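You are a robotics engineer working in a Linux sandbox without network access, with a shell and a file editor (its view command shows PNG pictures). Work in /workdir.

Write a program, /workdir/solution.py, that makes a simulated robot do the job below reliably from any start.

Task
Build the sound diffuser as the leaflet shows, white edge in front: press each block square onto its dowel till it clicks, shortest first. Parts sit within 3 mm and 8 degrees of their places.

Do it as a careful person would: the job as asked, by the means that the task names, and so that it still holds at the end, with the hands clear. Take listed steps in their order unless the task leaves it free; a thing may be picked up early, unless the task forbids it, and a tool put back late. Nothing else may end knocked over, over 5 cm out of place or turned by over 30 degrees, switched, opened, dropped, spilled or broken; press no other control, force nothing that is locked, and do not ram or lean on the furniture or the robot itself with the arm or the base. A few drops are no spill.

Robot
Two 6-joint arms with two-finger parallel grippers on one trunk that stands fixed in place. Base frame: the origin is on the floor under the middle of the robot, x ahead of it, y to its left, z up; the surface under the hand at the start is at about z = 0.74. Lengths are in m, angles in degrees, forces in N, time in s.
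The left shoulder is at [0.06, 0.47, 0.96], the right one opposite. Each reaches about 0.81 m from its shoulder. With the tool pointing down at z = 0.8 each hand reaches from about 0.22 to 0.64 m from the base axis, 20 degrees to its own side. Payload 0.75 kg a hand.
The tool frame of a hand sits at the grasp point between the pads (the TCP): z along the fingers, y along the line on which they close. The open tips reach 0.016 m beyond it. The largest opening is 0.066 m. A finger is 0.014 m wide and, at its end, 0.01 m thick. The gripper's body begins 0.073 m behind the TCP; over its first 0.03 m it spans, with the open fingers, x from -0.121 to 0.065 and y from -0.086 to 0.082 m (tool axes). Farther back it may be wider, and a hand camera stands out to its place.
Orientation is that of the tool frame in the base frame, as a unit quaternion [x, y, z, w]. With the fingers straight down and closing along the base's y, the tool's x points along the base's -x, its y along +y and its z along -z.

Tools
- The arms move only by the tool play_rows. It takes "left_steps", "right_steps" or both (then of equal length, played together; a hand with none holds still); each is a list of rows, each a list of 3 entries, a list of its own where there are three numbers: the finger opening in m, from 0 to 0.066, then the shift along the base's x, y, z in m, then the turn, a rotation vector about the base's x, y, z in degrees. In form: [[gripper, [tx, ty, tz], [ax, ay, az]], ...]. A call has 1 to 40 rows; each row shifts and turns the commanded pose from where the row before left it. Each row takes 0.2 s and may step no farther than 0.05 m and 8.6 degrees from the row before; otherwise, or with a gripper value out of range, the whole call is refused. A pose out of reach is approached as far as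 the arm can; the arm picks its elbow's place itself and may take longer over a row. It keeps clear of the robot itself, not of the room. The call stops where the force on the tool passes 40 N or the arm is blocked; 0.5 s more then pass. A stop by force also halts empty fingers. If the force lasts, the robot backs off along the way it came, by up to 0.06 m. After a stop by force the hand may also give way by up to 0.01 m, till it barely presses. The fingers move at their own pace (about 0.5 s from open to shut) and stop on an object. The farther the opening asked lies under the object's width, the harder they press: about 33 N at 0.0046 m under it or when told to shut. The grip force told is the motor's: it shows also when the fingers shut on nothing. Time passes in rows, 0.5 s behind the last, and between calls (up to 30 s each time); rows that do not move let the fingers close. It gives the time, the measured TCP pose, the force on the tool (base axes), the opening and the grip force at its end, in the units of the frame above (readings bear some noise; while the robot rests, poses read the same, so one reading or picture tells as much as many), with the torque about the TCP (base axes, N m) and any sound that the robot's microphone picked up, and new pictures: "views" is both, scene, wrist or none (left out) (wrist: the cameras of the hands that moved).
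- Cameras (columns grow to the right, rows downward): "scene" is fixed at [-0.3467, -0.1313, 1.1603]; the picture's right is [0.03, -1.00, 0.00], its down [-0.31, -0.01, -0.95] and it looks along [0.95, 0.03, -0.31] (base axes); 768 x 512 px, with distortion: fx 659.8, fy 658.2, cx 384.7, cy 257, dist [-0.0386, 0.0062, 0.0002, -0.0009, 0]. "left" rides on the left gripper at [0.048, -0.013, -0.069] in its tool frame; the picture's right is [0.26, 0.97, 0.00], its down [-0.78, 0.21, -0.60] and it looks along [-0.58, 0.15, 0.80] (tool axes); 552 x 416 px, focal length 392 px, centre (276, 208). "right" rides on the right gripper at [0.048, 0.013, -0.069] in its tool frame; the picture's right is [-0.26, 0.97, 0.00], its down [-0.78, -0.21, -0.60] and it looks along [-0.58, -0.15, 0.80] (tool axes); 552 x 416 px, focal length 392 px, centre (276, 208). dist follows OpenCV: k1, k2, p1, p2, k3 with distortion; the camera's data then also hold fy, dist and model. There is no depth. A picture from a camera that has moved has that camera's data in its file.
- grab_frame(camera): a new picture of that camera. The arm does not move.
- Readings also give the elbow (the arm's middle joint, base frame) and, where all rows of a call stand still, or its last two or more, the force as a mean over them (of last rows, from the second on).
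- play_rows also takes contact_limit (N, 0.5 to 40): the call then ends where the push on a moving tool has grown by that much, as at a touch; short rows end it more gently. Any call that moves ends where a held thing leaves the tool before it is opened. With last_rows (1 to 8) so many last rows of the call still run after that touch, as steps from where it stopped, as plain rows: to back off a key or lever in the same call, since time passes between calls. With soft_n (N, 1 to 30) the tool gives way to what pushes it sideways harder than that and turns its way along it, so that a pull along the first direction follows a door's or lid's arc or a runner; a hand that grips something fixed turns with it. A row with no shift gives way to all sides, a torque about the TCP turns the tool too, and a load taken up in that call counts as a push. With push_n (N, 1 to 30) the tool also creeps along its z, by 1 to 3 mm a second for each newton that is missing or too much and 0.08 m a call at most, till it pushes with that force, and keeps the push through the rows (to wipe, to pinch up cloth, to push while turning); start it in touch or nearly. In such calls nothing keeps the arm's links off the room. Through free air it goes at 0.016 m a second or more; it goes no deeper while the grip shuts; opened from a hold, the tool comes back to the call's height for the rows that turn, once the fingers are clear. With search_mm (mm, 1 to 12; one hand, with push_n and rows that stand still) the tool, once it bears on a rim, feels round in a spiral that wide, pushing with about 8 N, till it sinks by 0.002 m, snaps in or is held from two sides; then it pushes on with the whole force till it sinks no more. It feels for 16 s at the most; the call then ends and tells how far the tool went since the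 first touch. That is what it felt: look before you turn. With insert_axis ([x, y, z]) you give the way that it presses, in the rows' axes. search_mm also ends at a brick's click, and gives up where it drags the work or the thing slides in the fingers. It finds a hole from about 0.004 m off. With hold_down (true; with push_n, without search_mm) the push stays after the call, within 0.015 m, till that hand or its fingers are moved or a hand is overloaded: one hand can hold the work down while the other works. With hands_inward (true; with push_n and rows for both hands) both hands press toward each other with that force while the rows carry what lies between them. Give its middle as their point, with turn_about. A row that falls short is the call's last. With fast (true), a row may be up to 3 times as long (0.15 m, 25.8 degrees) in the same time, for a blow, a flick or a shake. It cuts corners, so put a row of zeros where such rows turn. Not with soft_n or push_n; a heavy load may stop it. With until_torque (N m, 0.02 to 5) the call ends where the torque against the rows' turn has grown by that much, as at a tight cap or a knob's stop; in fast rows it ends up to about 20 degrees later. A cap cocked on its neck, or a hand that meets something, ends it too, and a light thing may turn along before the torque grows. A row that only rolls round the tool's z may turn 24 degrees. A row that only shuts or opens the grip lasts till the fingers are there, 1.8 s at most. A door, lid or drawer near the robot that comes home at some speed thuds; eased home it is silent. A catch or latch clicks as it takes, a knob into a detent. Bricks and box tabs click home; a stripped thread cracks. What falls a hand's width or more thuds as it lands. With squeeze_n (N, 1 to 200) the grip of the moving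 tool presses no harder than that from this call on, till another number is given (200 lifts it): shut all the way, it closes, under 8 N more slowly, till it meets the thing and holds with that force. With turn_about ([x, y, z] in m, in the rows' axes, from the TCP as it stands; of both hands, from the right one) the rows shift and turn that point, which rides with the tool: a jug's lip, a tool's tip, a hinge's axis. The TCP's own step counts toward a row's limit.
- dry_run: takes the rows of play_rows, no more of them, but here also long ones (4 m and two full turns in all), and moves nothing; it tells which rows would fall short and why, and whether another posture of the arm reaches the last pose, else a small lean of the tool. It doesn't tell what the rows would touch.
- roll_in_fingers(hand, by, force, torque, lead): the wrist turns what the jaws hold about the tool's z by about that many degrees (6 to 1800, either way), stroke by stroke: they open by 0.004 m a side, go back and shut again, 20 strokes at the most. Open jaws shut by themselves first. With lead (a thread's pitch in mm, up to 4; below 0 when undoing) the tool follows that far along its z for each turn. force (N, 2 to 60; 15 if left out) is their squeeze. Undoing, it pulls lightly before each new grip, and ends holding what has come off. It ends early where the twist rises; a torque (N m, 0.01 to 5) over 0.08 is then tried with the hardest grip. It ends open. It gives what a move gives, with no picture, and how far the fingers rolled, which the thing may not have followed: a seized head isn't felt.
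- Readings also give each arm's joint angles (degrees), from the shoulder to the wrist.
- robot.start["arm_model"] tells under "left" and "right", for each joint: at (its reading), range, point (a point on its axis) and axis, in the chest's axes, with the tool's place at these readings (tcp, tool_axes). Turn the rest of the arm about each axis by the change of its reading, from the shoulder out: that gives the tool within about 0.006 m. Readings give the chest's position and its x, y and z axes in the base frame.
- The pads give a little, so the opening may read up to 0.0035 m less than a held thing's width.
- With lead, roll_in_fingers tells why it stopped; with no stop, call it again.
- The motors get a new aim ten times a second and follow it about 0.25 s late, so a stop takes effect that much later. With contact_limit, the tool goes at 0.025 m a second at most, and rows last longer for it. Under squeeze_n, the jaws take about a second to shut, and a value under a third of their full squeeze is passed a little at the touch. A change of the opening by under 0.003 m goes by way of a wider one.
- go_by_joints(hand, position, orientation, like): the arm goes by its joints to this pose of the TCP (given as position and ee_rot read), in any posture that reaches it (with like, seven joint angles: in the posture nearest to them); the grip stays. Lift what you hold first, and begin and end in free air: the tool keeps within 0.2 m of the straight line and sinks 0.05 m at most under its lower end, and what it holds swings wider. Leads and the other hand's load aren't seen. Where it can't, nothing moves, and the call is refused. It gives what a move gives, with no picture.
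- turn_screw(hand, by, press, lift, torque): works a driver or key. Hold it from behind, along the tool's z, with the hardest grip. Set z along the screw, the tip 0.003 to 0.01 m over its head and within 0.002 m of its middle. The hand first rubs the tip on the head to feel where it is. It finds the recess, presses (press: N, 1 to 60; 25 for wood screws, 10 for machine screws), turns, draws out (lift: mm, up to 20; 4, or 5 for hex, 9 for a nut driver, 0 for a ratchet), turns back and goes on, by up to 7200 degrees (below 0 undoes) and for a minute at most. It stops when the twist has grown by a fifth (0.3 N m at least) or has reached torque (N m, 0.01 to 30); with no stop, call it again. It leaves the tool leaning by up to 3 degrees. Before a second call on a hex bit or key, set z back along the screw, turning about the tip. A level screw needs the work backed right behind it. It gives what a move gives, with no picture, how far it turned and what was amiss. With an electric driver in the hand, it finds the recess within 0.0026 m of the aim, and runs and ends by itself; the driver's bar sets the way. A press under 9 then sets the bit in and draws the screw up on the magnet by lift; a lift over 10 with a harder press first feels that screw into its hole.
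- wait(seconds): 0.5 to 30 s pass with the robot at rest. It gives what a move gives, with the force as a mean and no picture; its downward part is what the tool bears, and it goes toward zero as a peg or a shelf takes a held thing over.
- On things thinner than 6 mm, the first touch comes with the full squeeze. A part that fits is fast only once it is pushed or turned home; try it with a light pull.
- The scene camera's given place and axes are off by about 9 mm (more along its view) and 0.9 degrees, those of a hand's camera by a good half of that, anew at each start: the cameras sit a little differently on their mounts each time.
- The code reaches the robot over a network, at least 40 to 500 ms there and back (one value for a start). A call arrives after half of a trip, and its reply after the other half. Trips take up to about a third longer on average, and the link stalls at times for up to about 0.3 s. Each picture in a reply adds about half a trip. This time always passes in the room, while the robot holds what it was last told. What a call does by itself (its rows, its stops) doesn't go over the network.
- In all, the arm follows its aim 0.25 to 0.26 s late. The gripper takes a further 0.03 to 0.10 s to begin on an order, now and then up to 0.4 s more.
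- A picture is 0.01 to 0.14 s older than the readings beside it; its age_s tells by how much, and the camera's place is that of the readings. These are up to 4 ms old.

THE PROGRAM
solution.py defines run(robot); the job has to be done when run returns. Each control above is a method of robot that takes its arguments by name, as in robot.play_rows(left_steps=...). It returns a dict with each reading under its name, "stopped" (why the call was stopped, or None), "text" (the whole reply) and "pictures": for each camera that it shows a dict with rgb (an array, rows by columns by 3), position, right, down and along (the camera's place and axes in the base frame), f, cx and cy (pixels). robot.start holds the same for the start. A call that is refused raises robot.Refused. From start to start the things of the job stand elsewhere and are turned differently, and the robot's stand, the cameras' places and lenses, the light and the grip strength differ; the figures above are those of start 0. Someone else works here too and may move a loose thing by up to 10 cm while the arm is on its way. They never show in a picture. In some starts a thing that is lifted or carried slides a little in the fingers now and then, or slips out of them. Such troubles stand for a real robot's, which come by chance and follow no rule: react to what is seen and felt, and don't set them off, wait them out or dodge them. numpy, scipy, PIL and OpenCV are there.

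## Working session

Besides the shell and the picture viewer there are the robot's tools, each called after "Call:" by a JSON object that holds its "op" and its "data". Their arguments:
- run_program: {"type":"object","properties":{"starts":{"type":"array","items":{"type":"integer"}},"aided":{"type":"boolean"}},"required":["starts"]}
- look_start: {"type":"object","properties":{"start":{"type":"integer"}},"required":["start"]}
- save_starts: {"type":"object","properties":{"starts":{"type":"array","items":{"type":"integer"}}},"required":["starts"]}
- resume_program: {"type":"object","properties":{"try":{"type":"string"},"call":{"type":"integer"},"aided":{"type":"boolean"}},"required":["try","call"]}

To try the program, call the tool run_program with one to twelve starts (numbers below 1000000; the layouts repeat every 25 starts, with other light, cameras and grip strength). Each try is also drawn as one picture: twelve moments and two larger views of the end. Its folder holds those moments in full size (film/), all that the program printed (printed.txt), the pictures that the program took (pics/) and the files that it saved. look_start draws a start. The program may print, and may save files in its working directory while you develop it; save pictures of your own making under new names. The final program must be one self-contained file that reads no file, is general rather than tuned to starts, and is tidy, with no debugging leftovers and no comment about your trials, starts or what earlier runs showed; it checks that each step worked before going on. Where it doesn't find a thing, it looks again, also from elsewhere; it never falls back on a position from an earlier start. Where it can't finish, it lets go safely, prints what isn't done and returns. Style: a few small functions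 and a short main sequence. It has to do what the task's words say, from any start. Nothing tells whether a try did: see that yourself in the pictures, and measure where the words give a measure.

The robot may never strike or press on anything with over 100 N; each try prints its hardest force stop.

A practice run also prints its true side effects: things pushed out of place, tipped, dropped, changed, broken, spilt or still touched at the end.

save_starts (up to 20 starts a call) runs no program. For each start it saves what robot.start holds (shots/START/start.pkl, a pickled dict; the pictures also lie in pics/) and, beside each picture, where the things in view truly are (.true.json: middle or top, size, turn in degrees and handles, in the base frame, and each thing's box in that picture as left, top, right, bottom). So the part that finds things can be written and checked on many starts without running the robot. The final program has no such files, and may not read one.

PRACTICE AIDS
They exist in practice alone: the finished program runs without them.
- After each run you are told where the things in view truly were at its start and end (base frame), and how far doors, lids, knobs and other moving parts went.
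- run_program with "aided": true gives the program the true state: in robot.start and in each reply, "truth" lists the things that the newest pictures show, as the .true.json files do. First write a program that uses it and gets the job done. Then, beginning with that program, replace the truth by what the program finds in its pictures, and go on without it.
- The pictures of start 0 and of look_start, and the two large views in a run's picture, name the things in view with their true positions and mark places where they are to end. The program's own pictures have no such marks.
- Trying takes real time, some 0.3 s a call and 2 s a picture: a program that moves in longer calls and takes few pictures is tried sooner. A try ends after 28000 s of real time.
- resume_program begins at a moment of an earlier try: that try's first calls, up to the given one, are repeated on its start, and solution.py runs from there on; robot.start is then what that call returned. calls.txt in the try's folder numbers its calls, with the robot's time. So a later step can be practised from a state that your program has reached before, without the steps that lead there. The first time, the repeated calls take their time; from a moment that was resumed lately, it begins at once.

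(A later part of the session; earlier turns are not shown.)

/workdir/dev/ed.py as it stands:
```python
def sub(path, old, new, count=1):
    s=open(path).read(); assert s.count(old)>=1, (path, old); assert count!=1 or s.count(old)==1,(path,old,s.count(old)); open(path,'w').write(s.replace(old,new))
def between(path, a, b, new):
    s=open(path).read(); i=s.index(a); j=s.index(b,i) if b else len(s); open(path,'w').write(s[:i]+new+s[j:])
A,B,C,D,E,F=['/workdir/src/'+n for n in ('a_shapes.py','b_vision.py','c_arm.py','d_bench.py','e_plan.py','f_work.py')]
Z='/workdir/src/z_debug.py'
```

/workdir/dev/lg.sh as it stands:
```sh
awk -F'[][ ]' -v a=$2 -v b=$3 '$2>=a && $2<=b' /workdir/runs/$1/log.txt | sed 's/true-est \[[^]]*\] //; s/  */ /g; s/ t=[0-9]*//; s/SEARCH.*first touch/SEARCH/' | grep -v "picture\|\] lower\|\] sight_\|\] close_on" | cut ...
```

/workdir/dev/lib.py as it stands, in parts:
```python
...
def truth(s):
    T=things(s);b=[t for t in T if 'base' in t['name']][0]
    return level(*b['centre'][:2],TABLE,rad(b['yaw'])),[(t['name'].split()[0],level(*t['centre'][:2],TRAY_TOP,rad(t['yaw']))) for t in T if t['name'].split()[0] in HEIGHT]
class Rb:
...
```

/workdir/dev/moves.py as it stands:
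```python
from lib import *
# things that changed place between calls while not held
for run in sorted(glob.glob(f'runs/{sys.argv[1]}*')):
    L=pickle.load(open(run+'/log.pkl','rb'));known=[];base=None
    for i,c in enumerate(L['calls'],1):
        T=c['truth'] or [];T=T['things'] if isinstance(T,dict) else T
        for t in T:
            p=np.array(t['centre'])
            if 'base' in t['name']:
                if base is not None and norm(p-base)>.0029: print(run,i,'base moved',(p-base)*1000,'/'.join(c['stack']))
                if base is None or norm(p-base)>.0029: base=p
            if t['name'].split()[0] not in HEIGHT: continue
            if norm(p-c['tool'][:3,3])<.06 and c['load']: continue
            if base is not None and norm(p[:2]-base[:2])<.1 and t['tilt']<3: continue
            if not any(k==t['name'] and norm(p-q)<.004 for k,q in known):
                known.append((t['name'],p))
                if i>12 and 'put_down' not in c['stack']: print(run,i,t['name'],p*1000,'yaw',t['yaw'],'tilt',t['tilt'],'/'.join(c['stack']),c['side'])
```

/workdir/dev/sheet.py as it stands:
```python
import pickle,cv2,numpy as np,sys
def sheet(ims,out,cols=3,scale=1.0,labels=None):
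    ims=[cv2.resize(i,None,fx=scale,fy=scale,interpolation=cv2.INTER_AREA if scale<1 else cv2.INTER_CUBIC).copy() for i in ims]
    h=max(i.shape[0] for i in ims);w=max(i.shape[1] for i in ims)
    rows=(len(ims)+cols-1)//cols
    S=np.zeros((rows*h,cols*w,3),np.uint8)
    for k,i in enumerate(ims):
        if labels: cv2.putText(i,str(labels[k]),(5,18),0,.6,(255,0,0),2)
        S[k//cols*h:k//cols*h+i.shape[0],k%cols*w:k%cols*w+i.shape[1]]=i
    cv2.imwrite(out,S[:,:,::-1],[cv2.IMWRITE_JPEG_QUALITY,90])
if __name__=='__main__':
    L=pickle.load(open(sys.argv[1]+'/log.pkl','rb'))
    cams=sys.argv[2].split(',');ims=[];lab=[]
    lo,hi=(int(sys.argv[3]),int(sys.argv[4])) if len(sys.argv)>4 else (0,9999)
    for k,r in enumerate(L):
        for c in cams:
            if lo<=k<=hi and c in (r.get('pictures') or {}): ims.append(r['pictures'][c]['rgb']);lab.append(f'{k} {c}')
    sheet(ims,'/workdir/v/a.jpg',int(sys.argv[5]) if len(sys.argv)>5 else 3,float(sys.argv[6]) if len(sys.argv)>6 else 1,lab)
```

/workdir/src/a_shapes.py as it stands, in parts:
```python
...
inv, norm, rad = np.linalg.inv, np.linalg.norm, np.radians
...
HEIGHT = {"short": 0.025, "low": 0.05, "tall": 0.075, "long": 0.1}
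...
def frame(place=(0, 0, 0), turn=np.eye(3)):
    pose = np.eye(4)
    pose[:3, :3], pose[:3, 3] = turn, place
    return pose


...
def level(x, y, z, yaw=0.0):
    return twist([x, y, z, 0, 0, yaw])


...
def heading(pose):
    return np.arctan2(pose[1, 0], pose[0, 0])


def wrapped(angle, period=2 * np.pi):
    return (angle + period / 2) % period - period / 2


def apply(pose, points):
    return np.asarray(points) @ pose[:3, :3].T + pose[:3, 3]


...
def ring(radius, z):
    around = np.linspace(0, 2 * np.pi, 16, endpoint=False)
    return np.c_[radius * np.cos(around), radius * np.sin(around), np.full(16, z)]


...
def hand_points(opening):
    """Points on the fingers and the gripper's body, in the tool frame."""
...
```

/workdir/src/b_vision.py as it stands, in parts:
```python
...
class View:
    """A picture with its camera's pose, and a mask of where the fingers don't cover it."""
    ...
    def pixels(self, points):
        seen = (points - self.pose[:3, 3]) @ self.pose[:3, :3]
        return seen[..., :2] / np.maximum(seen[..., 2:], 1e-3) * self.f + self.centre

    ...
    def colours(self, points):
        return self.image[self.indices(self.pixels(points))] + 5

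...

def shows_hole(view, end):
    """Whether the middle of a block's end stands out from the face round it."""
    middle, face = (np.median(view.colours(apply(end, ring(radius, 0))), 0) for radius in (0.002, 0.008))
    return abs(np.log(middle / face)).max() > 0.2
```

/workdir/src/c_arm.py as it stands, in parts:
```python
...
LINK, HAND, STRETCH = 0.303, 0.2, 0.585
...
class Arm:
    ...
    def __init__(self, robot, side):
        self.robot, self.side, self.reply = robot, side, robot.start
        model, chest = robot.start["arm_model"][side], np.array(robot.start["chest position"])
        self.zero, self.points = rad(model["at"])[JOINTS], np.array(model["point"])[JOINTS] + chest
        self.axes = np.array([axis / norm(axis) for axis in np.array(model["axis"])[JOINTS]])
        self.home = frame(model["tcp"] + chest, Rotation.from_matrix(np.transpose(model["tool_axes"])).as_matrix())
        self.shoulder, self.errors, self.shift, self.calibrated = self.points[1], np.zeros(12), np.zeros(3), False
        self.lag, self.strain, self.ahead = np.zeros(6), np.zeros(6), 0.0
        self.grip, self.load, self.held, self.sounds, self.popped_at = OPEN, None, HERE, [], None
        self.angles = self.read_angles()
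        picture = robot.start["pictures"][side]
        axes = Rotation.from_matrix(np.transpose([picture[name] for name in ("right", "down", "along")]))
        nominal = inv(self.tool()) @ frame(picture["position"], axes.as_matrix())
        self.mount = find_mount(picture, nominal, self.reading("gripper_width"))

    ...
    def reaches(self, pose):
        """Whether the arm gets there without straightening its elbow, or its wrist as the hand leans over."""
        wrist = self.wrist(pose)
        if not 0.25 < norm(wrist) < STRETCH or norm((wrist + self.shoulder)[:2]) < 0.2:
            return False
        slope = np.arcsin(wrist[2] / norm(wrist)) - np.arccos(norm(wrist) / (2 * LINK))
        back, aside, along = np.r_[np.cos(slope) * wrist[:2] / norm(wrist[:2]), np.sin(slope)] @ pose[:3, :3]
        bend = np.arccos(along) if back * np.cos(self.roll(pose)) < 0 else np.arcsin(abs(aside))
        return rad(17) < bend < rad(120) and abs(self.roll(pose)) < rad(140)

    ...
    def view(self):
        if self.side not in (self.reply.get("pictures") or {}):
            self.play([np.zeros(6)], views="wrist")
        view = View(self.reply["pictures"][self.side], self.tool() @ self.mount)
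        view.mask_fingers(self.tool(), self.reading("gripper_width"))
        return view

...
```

```bash
cd /workdir; for s in 5 6 9 12; do echo == $s; grep -A40 "TOPPLE" runs/020_start$s/log.txt | grep "TOPPLE\|pick \|put_down\|MISHAP\|HEARD\|shows_hole\|-> True\|-> False\|goal\|none\|TILT\|find_hole" | sed 's/  */ /g; s/ t=[0-9]*//; s/[a-z]*([-0-9 ]*) //g; s/array(//g; s/, dtype=float32)//g' | cut -c1-150 | head -$([ $s = 5 ] && echo 4 || echo 45); done
```

```text
== 5
[95] TOPPLE short
[95] pick left short (289.6 142.7 749.0 y-134.2 t0.0) lean -36 roll -64
[109] MISHAP the left arm fell short
[114] TOPPLE short
== 6
[371] TOPPLE tall
[371] pick right tall (399.3 109.3 749.0 y-137.3 t0.0) lean 54 roll -23
[380] put_down (427.2 -53.8 768.0 y-29.4 t90.0)
 tall(392 -36 749)TILT90
[395] find_hole 
[399] shows_hole 
[399] -> False [[42.4, 74.3, 66.4], [42.4, 73.8, 65.8], [42. , 72.8, 64.7], [39.7, 64.8, 59. ]]
[399] -> left goal (398.3 58.8 749.0 y-137.3 t0.0) lean -42 roll -71
[399] pick left tall (424.7 -52.7 766.6 y151.5 t90.0) lean 48 roll 37
[530] TOPPLE long
[530] pick right long (450.7 156.8 749.0 y-136.9 t0.0) lean 54 roll -19
[538] put_down (464.8 -113.3 768.0 y-7.3 t90.0)
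 long(414 -108 749)TILT90
[551] find_hole 
[552] shows_hole 
[552] -> False [[37.7, 33. , 28.9], [38. , 33.2, 29.6], [38.1, 33.4, 29.8], [37.5, 33.2, 29.6]]
[552] -> right goal (422.8 81.4 749.0 y-107.3 t0.0) lean 54 roll 22
[552] pick right long (463.2 -112.6 768.1 y173.5 t90.0) lean -36 roll 113
== 9
[105] TOPPLE short
[105] pick left short (285.4 5.9 749.0 y-135.4 t0.0) lean -36 roll -58
[118] MISHAP the left arm fell short
[123] TOPPLE short
[123] pick left short (285.5 6.6 749.0 y-135.3 t0.0) lean -30 roll -60
[136] MISHAP the left arm fell short
[141] TOPPLE short
[141] pick left short (285.2 6.3 749.0 y-135.5 t0.0) lean -36 roll -58
[154] MISHAP the left arm fell short
[159] TOPPLE short
[159] pick left short (285.1 6.4 749.0 y-135.2 t0.0) lean -36 roll -58
[172] MISHAP the left arm fell short
[177] TOPPLE short
[177] pick left short (285.4 6.2 749.0 y-135.3 t0.0) lean -36 roll -58
[188] MISHAP the left hand has come down on something
[195] pick right short (285.8 6.2 749.0 y44.7 t0.0) lean 12 roll -22
[306] TOPPLE low
[306] pick left low (334.8 55.1 749.0 y-135.1 t0.0) lean -42 roll -63
[318] put_down (333.3 -32.7 768.0 y-39.6 t90.0)
 low(316 -19 749)TILT90
[336] find_hole 
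[339] shows_hole 
[339] -> False [[75.1, 40.7, 17.9], [74.7, 40.9, 18.3], [74.1, 40.5, 17.9], [76. , 41.7, 18.3]]
[339] -> left goal (361.3 30.2 749.0 y-135.2 t0.0) lean -42 roll -65
[339] pick left low (334.7 -36.0 767.6 y140.2 t90.0) lean 48 roll 31
[488] TOPPLE tall
[488] pick left tall (383.4 103.6 749.0 y-135.3 t0.0) lean -42 roll -70
[497] put_down (441.5 -34.5 768.0 y-27.6 t90.0)
 tall(411 -19 749)TILT90
[515] find_hole 
[518] shows_hole 
[518] -> False [[43.2, 61. , 45.5], [42.3, 61.1, 45.2], [42.3, 60.5, 45. ], [39.8, 54.5, 41.2]]
[518] -> left goal (408.6 77.1 749.0 y-135.2 t0.0) lean -42 roll -71
[518] pick left tall (443.6 -37.6 767.5 y152.8 t90.0) lean 48 roll 36
[652] TOPPLE long
[652] pick right long (433.0 153.6 749.0 y-135.2 t0.0) lean 54 roll -19
[660] put_down (395.3 125.3 768.0 y105.5 t90.0)
 long(408 75 749)TILT90
[670] find_hole 
[672] shows_hole 
[672] -> True [[9. , 8.6, 6.9], [9.6, 8.6, 7.1], [9.8, 8.6, 7.5], [36.3, 28.2, 20.7]]
[672] -> right goal (384.7 -40.6 749.0 y134.8 t0.0) lean -42 roll 67
[672] pick right long (392.8 121.6 766.9 y105.6 t90.0) lean 48 roll 60
[680] put_down (384.7 -40.6 749.0 y134.8 t0.0)
== 12
[48] TOPPLE short
[48] pick left short (388.9 53.3 749.0 y-134.8 t0.0) lean -36 roll -70
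[62] put_down (356.3 103.0 768.0 y-3.6 t90.0)
 short(344 100 749)TILT90
[83] pick right short (437.4 4.5 749.0 y45.3 t0.0) lean 20 roll -7
[285] TOPPLE low
[285] pick left low (339.5 199.0 749.0 y-134.3 t0.0) lean -42 roll -69
[296] put_down (345.1 127.5 768.0 y0.6 t90.0)
 low(322 125 749)TILT90
[317] pick right low (439.4 54.6 749.0 y44.9 t0.0) lean 20 roll -10
[518] TOPPLE tall
[518] pick left tall (436.9 57.9 749.0 y-134.6 t0.0) lean -42 roll -72
[527] put_down (427.1 114.3 768.0 y15.7 t90.0)
 tall(394 103 749)TILT90
[546] pick left tall (437.8 200.3 749.0 y45.7 t0.0) lean 16 roll 88
[556] put_down (462.2 33.9 749.0 y-44.6 t0.0)
[745] TOPPLE long
[745] pick left long (437.1 298.0 749.0 y-134.2 t0.0) lean -42 roll -89
[753] put_down (464.6 146.9 768.0 y58.0 t90.0)
 long(439 105 749)TILT90
[774] pick left long (486.5 250.0 749.0 y-43.9 t0.0) lean 16 roll -20
```

```bash
cd /workdir && grep -h "\-> True\|-> False" runs/020_start12/log.txt | sed 's/  */ /g; s/array(//g; s/, dtype=float32)//g'; grep -h MISHAP -B6 runs/020_start12/log.txt | cut -c1-150; cat > /tmp/q.py <<'E'
import sys;sys.path.insert(0,'/workdir/dev')
from lib import *
for run,ids in (('020_start5',range(101,110)),('020_start9',list(range(112,119))+list(range(184,189)))):
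  L=pickle.load(open(f'runs/{run}/log.pkl','rb'))
  for i in ids:
    c=L['calls'][i-1];w=c['tool'][:3,3]-HAND*c['tool'][:3,2];P=apply(c['tool'],hand_points(.056));print(i,c['side'],c['stack'][-1],c['rows'],c['tool'][:3,3].round(3)*1000,'wrist',w.round(3)*1000,'minx %.0f minr %.0f'%(P[:,0].min()*1000,norm(P[:,:2],axis=1).min()*1000),np.degrees(c['angles']).round(),c['force'],(c['steps'].sum(0)[:3]*1000).round())
W=[]
for r in sorted(glob.glob('runs/01[5-8]*'))+['runs/020_start6','runs/020_start12','runs/020_start17']:
    for c in pickle.load(open(r+'/log.pkl','rb'))['calls']:
        w=c['tool'][:3,3]-HAND*c['tool'][:3,2];P=apply(c['tool'],hand_points(.056));W.append([*w,P[:,0].min()])
W=np.array(W);print(W[np.argsort(W[:,0])[:12]]*1000);print(W[np.argsort(W[:,3])[:6]]*1000)
E
python /tmp/q.py
```

```text
[145 t=318] -> False [[100.3, 79.3, 48.6], [99.4, 78.3, 47.4], [99.4, 79. , 47.6], [102. , 80.9, 49.3]]
[385 t=776] -> False [[82.4, 46.2, 22.9], [82.7, 46. , 23. ], [83.4, 46.1, 23.2], [85.7, 47.1, 23.3]]
[688 t=1295] -> False [[39. , 53.6, 39.2], [39. , 53.2, 38.9], [39. , 53.2, 38.8], [37. , 48.5, 35.6]]
[887 t=1649] -> False [[49.4, 34.7, 21.7], [48.9, 34.6, 21.8], [48.5, 34.6, 21.7], [46.5, 33.6, 22.1]]
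[317 t=632]   -> (549.1 -78.4 740.4 y-47.9 t0.1) true-est [-3.   1.4 -0.4] yaw -0.1 tilt 0
[317 t=632]  pick right low (439.4 54.6 749.0 y44.9 t0.0) lean 20 roll -10
[317 t=632]    sight_block 
[318 t=636]      picture 63 right
[321 t=642]      picture 64 right
[322 t=645]      picture 65 right
[322 t=645]      MISHAP a low block is not where it was
101 left sight_block 2 [277. 135. 827.] wrist [ 223.   78. 1011.] minx 108 minr 136 [ 66.  29.  99. -23.  63. -55.] [0.4, -1.1, 1.4] [ -1.   1. -14.]
102 left pick 7 [277. 130. 869.] wrist [ 195.   46. 1031.] minx 102 minr 126 [ 71.  29.  93. -32.  77. -51.] [0.5, -0.9, 2.1] [ 1. -4. 43.]
103 left pick 1 [277. 132. 854.] wrist [ 195.   47. 1016.] minx 102 minr 126 [ 71.  31.  94. -32.  76. -49.] [0.1, -1.0, 2.2] [  0.   1. -15.]
104 left pick 1 [277. 131. 839.] wrist [ 195.   47. 1001.] minx 102 minr 126 [ 71.  32.  94. -33.  74. -48.] [0.2, -1.1, 1.3] [  0.  -1. -15.]
105 left pick 1 [276. 132. 823.] wrist [196.  46. 984.] minx 102 minr 126 [ 71.  35.  95. -33.  73. -47.] [-1.2, 1.7, 1.7] [  0.   0. -15.]
106 left pick 2 [277. 130. 819.] wrist [195.  45. 981.] minx 102 minr 125 [ 71.  35.  95. -33.  72. -46.] [-0.5, -0.5, 2.4] [  1.  -1. -14.]
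107 left close_on 3 [277. 130. 819.] wrist [196.  46. 982.] minx 102 minr 125 [ 71.  35.  95. -33.  72. -46.] [-0.2, -0.5, 5.5] [  0.   2. -25.]
108 left close_on 4 [277. 130. 819.] wrist [196.  46. 981.] minx 102 minr 125 [ 71.  35.  95. -33.  72. -46.] [0.3, -0.9, 4.5] [ -0.   2. -40.]
109 left close_on 5 [277. 130. 819.] wrist [196.  46. 981.] minx 102 minr 126 [ 71.  35.  95. -33.  72. -46.] [0.8, 0.0, 4.7] [ -0.   2. -49.]
112 left pick 2 [274.  -4. 854.] wrist [ 190.  -89. 1014.] minx 98 minr 114 [ 77.  53.  52. -28.  93. -58.] [-0.6, 2.3, 1.5] [  7.   2. -15.]
113 left pick 2 [275.  -6. 840.] wrist [ 191.  -89. 1002.] minx 99 minr 116 [ 77.  54.  52. -28.  91. -57.] [-0.1, 0.8, 2.2] [ -1.  -2. -14.]
114 left pick 1 [273.  -6. 825.] wrist [191. -89. 987.] minx 98 minr 115 [ 77.  55.  53. -27.  90. -56.] [-1.3, 4.4, 6.7] [ -1.   1. -16.]
115 left pick 3 [274.  -7. 824.] wrist [191. -89. 987.] minx 98 minr 116 [ 76.  55.  53. -27.  89. -56.] [0.1, 1.5, 6.9] [  0.   1. -15.]
116 left close_on 4 [274.  -7. 824.] wrist [191. -89. 987.] minx 98 minr 116 [ 76.  55.  53. -27.  89. -56.] [1.7, -2.8, 7.9] [ -4.   0. -29.]
117 left close_on 5 [274.  -7. 824.] wrist [191. -89. 987.] minx 98 minr 116 [ 76.  55.  53. -27.  89. -56.] [1.0, -4.0, 8.1] [ -1.   3. -43.]
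118 left close_on 6 [274.  -7. 824.] wrist [191. -89. 987.] minx 98 minr 116 [ 76.  55.  53. -27.  89. -56.] [1.2, -2.5, 7.2] [ -1.   3. -52.]
184 left pick 1 [274.  -6. 854.] wrist [ 190.  -89. 1015.] minx 99 minr 116 [ 77.  53.  52. -28.  93. -58.] [0.9, -0.5, 1.9] [ -1.   0. -15.]
185 left pick 1 [274.  -5. 840.] wrist [ 190.  -89. 1001.] minx 98 minr 115 [ 77.  54.  53. -28.  92. -57.] [0.2, -1.3, 2.5] [ -1.   0. -15.]
186 left pick 1 [273.  -5. 826.] wrist [190. -89. 987.] minx 98 minr 115 [ 77.  55.  53. -28.  90. -57.] [2.0, 0.3, 8.4] [ -0.  -0. -16.]
187 left pick 2 [274.  -6. 824.] wrist [192. -89. 987.] minx 98 minr 115 [ 76.  55.  53. -27.  90. -57.] [0.1, 0.2, 9.5] [ -0.   0. -17.]
188 left close_on 4 [274.  -6. 824.] wrist [192. -89. 987.] minx 98 minr 115 [ 76.  55.  53. -27.  90. -57.] [1.1, 0.1, 10.1] [ -1.   1. -29.]
[[ 162.81  124.42 1004.78  184.5 ]
 [ 162.91  125.43  970.83  185.21]
 [ 163.09  126.86  931.44  185.33]
 [ 163.12  124.23  988.45  185.28]
 [ 163.23  125.81  954.12  186.02]
 [ 163.25  126.55  936.79  185.78]
 [ 164.03  124.7   919.54  187.49]
 [ 164.08  127.54  926.02  186.77]
 [ 164.19  128.6   918.22  188.13]
 [ 164.19  119.16 1021.64  183.64]
 [ 164.21  128.27  920.18  186.91]
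 [ 164.35  125.37  972.58  187.97]]
[[ 207.45   82.77 1125.02  106.29]
 [ 195.92   21.29 1021.57  109.28]
 [ 202.18  101.43 1018.5   115.53]
 [ 169.55  156.3  1037.28  116.75]
 [ 170.77  154.38 1048.7   117.94]
 [ 171.38  155.35 1056.67  118.25]]
```

```bash
cd /workdir && python - <<'X'
import sys; sys.path.insert(0,'dev')
from ed import *
sub(C,'''        if not 0.25 < norm(wrist) < STRETCH or norm((wrist + self.shoulder)[:2]) < 0.2:
            return False''','''        off_trunk = norm((wrist + self.shoulder)[:2]) > 0.2 and apply(pose, (-0.121, 0, -0.09))[0] > 0.21
        if not (off_trunk and 0.25 < norm(wrist) < STRETCH):
            return False''')
between(B,'def shows_hole(',None,'''def shows_hole(view, end):
    """Whether the middle of a block's end is much darker than the face round it."""
    middle, face = (np.median(view.colours(apply(end, ring(radius, 0))).sum(1)) for radius in (0.002, 0.008))
    return middle < 0.65 * face
''')
X
python dev/moves.py 020 | grep -v "tilt 90"; python dev/presses.py 020; grep -h "tray (" runs/020*/log.txt | grep -o "tray.*" | uniq; grep -h "errors" runs/020*/log.txt | cut -c1-150; for r in runs/020*; do grep -c picture $r/log.txt; tail -1 $r/log.txt; done
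```

```text
runs/020_start12 321 low block [433. 123. 774.] yaw -145.0 tilt 0 pick/sight_block right
runs/020_start5 28 base moved [-19. -22.   0.] draw_base
runs/020_start12
  216 (0, 3) low lean 36 n 11 bias [-0.6  0.8] last [ 1.2  1.  18.1] end [-0.  -1.1  0.3] stall [ 1.   1.1 14.2] S 1 L 2 ['snap']
  367 (2, 2) low lean 16 n 11 bias [0.1 0.8] last [ 0.7 -1.  24.7] end [-0.1 -0.2 -0.5] stall  S 1 L 2 ['snap']
  641 (1, 1) tall lean 24 n 36 bias [1.3 0.8] last [-0.8 -1.1 24.9] end [-6.9 -0.1 -0.9] stall  S 1 L 6 ['snap']
  804 (1, 2) long lean 32 n 23 bias [0. 0.] last [-0.3  1.3 51. ] end [ 0.8 -1.5  0.1] stall  S 0 L 2 ['snap']
runs/020_start17
  123 (3, 1) short lean 12 n 14 bias [0.5 0.1] last [-0.5 -0.9 20.2] end [-0.2 -0.6 -0.3] stall [-1.4 -1.4 13.8] S 1 L 2 ['snap']
  182 (0, 1) low lean 32 n 26 bias [-0.3  1.6] last [ 1.6  0.7 40.4] end [ 1.9 -0.6  0.5] stall  S 1 L 4 ['snap']
  255 (3, 0) low lean 16 n 16 bias [-0.5 -0.1] last [-0.7  0.6 18.7] end [ 1.2  0.2 -0.1] stall [-1.4  0.6 13.7] S 0 L 2 ['snap']
  286 (0, 0) tall lean 32 n 19 bias [-0.1  1.4] last [-0.3  1.3 16.2] end [ 1.3 -0.6  1. ] stall [-0.1  1.3 14.8] S 1 L 3 ['snap']
  320 (1, 3) tall lean 28 n 16 bias [1.2 1.4] last [-0.2  0.3 19.3] end [-0.4 -0.5 -0.2] stall  S 1 L 2 ['snap']
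  350 (1, 1) tall lean 24 n 23 bias [0.3 1.5] last [-0.2  0.7 18.5] end [ 0.8 -1.   0.6] stall [ 2.2  0.7 14.5] S 0 L 2 ['snap']
runs/020_start5
runs/020_start6
  269 (1, 3) tall lean 40 n 20 bias [0.2 0.7] last [ 0.3  0.6 25.5] end [ 0.5 -0.5 -0.1] stall  S 0 L 2 ['snap']
  304 (0, 0) tall lean 28 n 25 bias [-0.1  1.2] last [ 2.4 -0.1 24.1] end [ 0.8 -1.3  0.5] stall  S 0 L 3 ['snap']
  345 (1, 1) tall lean 24 n 22 bias [0. 0.] last [ 1.4  0.6 50.4] end [ 0.1 -1.3  0.4] stall  S 0 L 2 ['snap']
  437 (3, 2) tall lean 16 n 20 bias [ 0.7 -0.1] last [-0.7  0.1 17.3] end [-0.8  0.2 -0.5] stall  S 1 L 3 ['snap']
  469 (1, 2) long lean 44 n 19 bias [-0.5  0.9] last [-1.1  0.3 17.5] end [-3.9  0.5 -0.7] stall  S 1 L 2 ['snap']
  577 (2, 0) long lean 28 n 27 bias [-0.9  1.2] last [ 0.4  0.2 18.3] end [-3.8 -0.2  0.2] stall  S 1 L 3 ['snap']
runs/020_start9
  34 (0, 2) short lean 24 n 11 bias [0.5 0.3] last [-0.2 -1.1 17.5] end [-0.4 -0.1  0.6] stall  S 1 L 2 ['snap']
  465 (1, 1) tall lean 20 n 19 bias [0.2 0.7] last [ 0.7  0.5 16.4] end [ 0.3 -0.6  3.3] stall  S 0 L 2 ['snap']
62 mean [ 0.1  0.6 -0.4  0.1] sd [0.6 0.6 1.1 0.7]
tray (437.8 151.6 740.0 y-44.6 t0.0)
tray (442.9 1.6 740.0 y-45.3 t0.0)
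tray (387.6 194.4 740.0 y-44.0 t0.0)
tray (443.5 9.8 740.0 y-47.3 t0.0)
tray (432.0 6.4 740.0 y-45.2 t0.0)
[7 t=28]   -> (548.5 -77.9 740.2 y-48.0 t0.0) errors [ 0.  -0.  -0.3 -0.4 -0.1  1.5] true-est [-2.5  1.9 -0.2] yaw 0.0 tilt 0
[16 t=71]   -> (436.2 160.3 739.4 y-44.6 t0.0) errors [ 0.3  0.2 -0.1 -3.2  1.1  1.5]
[7 t=27]   -> (626.9 -200.5 739.8 y-56.3 t0.0) errors [-0.  -0.2  0.4 -3.5 -0.5  0.8] true-est [-4.9 12.5  0.2] yaw 0.3 tilt 0
[16 t=70]   -> (422.8 4.1 739.2 y-45.3 t0.0) errors [ 0.1 -0.2  0.2  2.2  1.7  0.3]
[7 t=29]   -> (539.7 -13.2 740.1 y-40.2 t0.0) errors [ 0.  -0.1 -0.1  2.2  1.1 -1.7] true-est [ 9.3 -6.8 -0.1] yaw -0.8 tilt 0
[16 t=74]   -> (404.6 193.7 739.3 y-44.1 t0.0) errors [-0.6  0.1  0.2 -0.6 -0.2 -0.5]
[7 t=28]   -> (614.9 -181.6 739.9 y-34.0 t0.0) errors [ 0.  -0.  -0.  -3.5 -0.  -4.8] true-est [-3.9 13.6  0.1] yaw -0.0 tilt 0
[18 t=84]   -> (444.2 9.2 738.9 y-47.3 t0.0) errors [-0.2  0.1 -0.6  3.9 -2.8  1.4]
[7 t=28]   -> (586.9 -206.8 740.0 y-43.9 t0.0) errors [ 0.  -0.2  0.1 -1.5  1.6 -2.1] true-est [ 4.1  5.8 -0. ] yaw -0.1 tilt 0
[16 t=72]   -> (427.5 13.9 739.6 y-45.2 t0.0) errors [ 0.5  0.1 -0.1 -2.2  2.6  3. ]
163
[950 t=1765]  END cpu 203
88
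[526 t=845]  END cpu 60
47
[207 t=521]  END cpu 86
110
[610 t=1028]  END cpu 115
131
[719 t=1442]  END cpu 175
```

```bash
cd /workdir && cat > /tmp/q.py <<'E'
import sys;sys.path.insert(0,'/workdir/dev')
from lib import *
import subprocess
ims=[]
for s in range(40):
    st=Rb(s).start;B,bl=truth(s);pic=st['pictures']['scene']
    pose=frame(pic['position'],np.transpose([pic[n] for n in('right','down','along')]));v=View(pic,pose)
    yaw=heading(bl[0][1])
    yaw=rad(-45)+wrapped(yaw-rad(-45),np.pi/2)
    u=v.pixels(apply(level(*B[:3,3],yaw),np.array([[.2,.17,.075]])))[0].astype(int)
    im=np.pad(v.rgb,((100,100),(100,100),(0,0)))[u[1]+55:u[1]+145,u[0]+55:u[0]+145]
    im=np.uint8(255*(cv2.resize(im,None,fx=2.2,fy=2.2,interpolation=cv2.INTER_CUBIC)/max(np.percentile(im,98),1)).clip(0,1)**.7);cv2.putText(im,str(s),(3,15),0,.5,(0,255,0),1);ims.append(im)
cv2.imwrite('v/a.jpg',np.vstack([np.hstack(ims[i:i+8]) for i in range(0,40,8)])[:,:,::-1])
E
python /tmp/q.py
```

```text
(no output)
```

View /workdir/v/a.jpg

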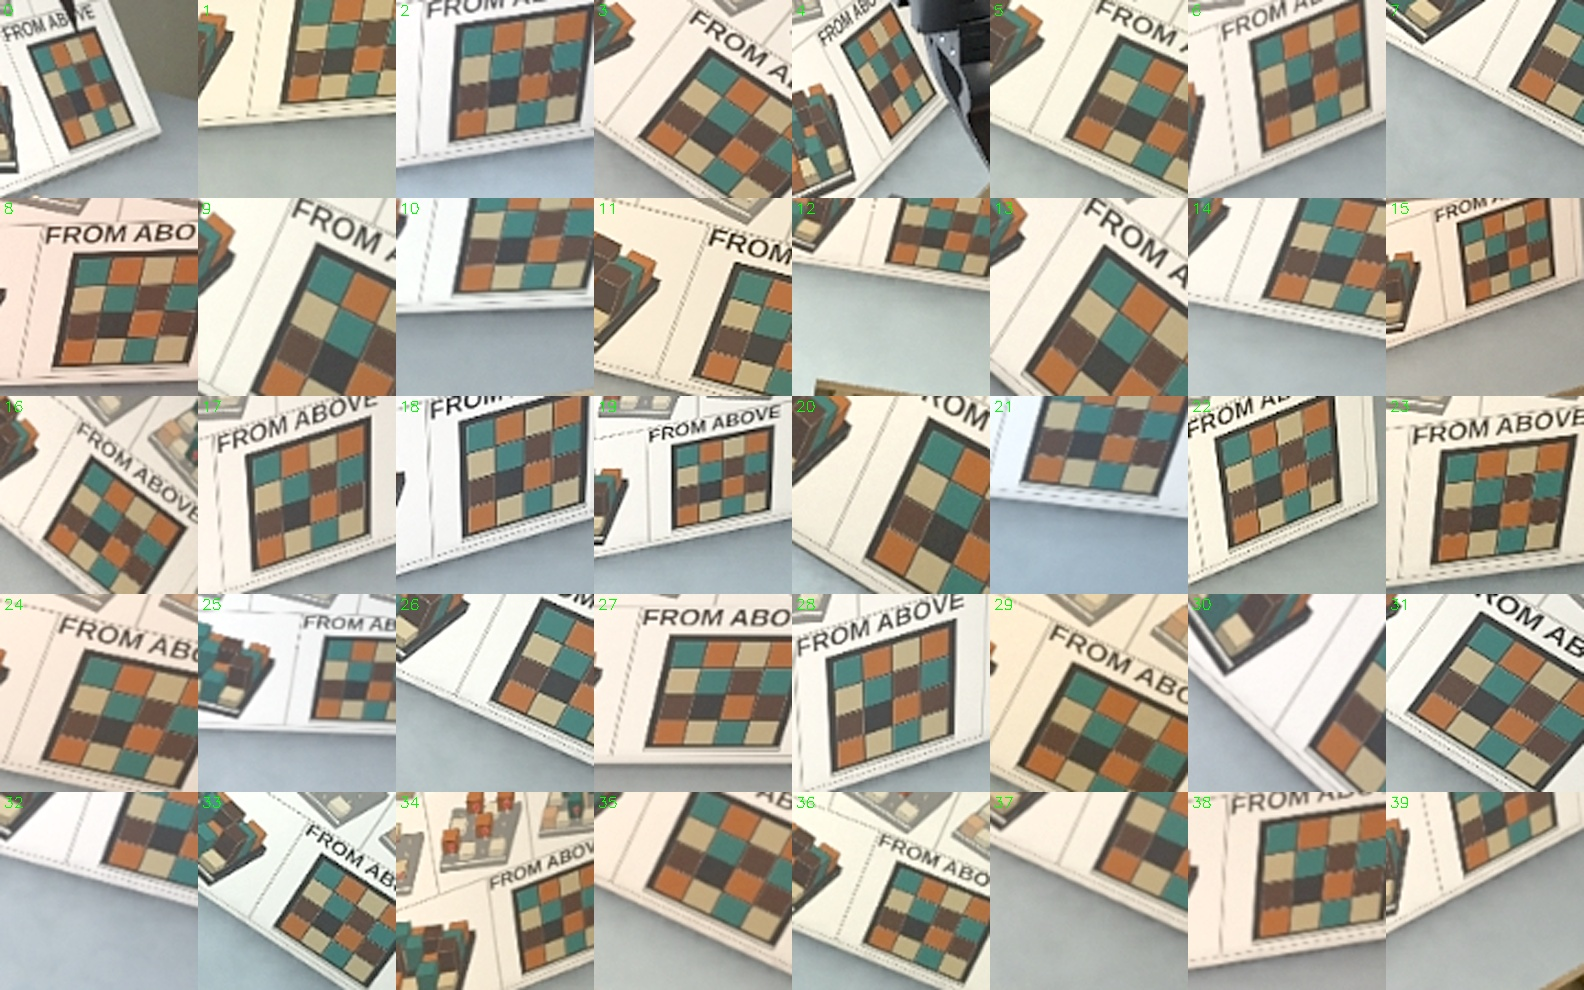

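```bash
cd /workdir && cat > /tmp/q.py <<'E'
import sys;sys.path.insert(0,'/workdir/dev')
from lib import *
for run in sorted(glob.glob('runs/01[5-8]*')+glob.glob('runs/020*')):
    L=pickle.load(open(run+'/log.pkl','rb'))['calls'];base=None;known=[]
    for i,c in enumerate(L,1):
        T=c['truth'] or [];T=T['things'] if isinstance(T,dict) else T
        for t in T:
            p=np.array(t['centre'])
            if 'base' in t['name']:
                if base is not None and norm(p-base)>.012 and 'draw_base' not in c['stack']: print(run[5:],i,'t',round(c['t']),'base moved',(p-base)*1000,'/'.join(c['stack']),[round(norm(x['tool'][:3,3]-base),3) for x in L[i-4:i]],[bool(x['truth']) for x in L[i-4:i]])
                base=p
            elif t['name'].split()[0] in HEIGHT and not c['load'] and (base is None or norm(p[:2]-base[:2])>.1) and t['tilt']<3:
                if not any(k==t['name'] and norm(p-q)<.008 for k,q in known):
                    if i>20 and 'pick' in c['stack'] and not any(norm(x['tool'][:2,3]-p[:2])<.03 and x['load'] for x in L[:i]): print(run[5:],i,'t',round(c['t']),t['name'],p*1000,'/'.join(c['stack']),[(x['tool'][:3,3]*1000).round() for x in L[i-2:i]])
                    known.append((t['name'],p))
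E
python /tmp/q.py
```

```text
015_start13 309 t 644 tall block [422. 208. 787.] relay/pick [array([422., 213., 826.]), array([422., 213., 825.])]
016_start14 183 t 402 low block [277. 184. 774.] relay/pick [array([328., 291., 862.]), array([307., 243., 835.])]
016_start24 165 t 305 tall block [383. 168. 787.] relay/pick [array([324., 164., 841.]), array([332., 190., 842.])]
018_start2 311 t 828 low block [465.   7. 774.] pick/sight_block [array([440., -52., 853.]), array([440., -52., 836.])]
018_start2 370 t 1044 low block [475.  14. 774.] pick/close_on [array([421.,  24., 815.]), array([425.,  28., 815.])]
020_start12 321 t 642 low block [433. 123. 774.] pick/sight_block [array([406.,  21., 850.]), array([407.,  24., 835.])]
```

```bash
cd /workdir && python dev/moves.py 017_start21; python dev/moves.py 016; python dev/moves.py 015; python - <<'E'
import pickle,numpy as np
L=pickle.load(open('runs/017_start21/log.pkl','rb'))['calls'];last=None
for i,c in enumerate(L,1):
    T=c['truth'] or [];T=T['things'] if isinstance(T,dict) else T
    b=[t for t in T if 'base' in t['name']]
    if b and b[0]['centre']!=last: last=b[0]['centre'];print(i,round(c['t']),last,c['stack'],[(x['tool'][:3,3]*1000).round().tolist() for x in L[max(i-3,0):i]])
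E
```

```text
runs/017_start21 21 base moved [56. 52.  0.] draw_base
runs/016_start14 183 low block [277. 184. 774.] yaw -40.0 tilt 0 relay/pick left
runs/016_start2 27 base moved [-3. -3.  0.] press_home
runs/016_start2 397 base moved [-3. -2.  0.] press_home
runs/016_start2 399 base moved [-7.  1.  0.] press_home
runs/016_start24 161 tall block [379. 159. 786.] yaw -46.0 tilt 0 relay/calibrate left
runs/016_start24 165 tall block [383. 168. 787.] yaw -54.0 tilt 1 relay/pick left
runs/016_start24 167 tall block [386. 164. 786.] yaw -55.0 tilt 0 relay/pick/close_on left
runs/015_start10 203 base moved [-3. -2.  0.] press_home
runs/015_start10 246 low block [ 580. -174.  794.] yaw -47.0 tilt 3 press_home/lower right
runs/015_start10 302 tall block [ -69. -930.  102.] yaw 109.0 tilt 18 press_home/release right
runs/015_start10 303 tall block [   23. -1057.    19.] yaw -69.0 tilt 90 press_home/release right
runs/015_start13 234 base moved [1. 2. 2.] press_home
1 5 [0.593, -0.046, 0.761] ['calibrate'] [[317.0, 351.0, 1064.0]]
21 92 [0.649, 0.006, 0.761] ['draw_base'] [[546.0, -112.0, 851.0], [538.0, -137.0, 874.0], [537.0, -135.0, 821.0]]
```

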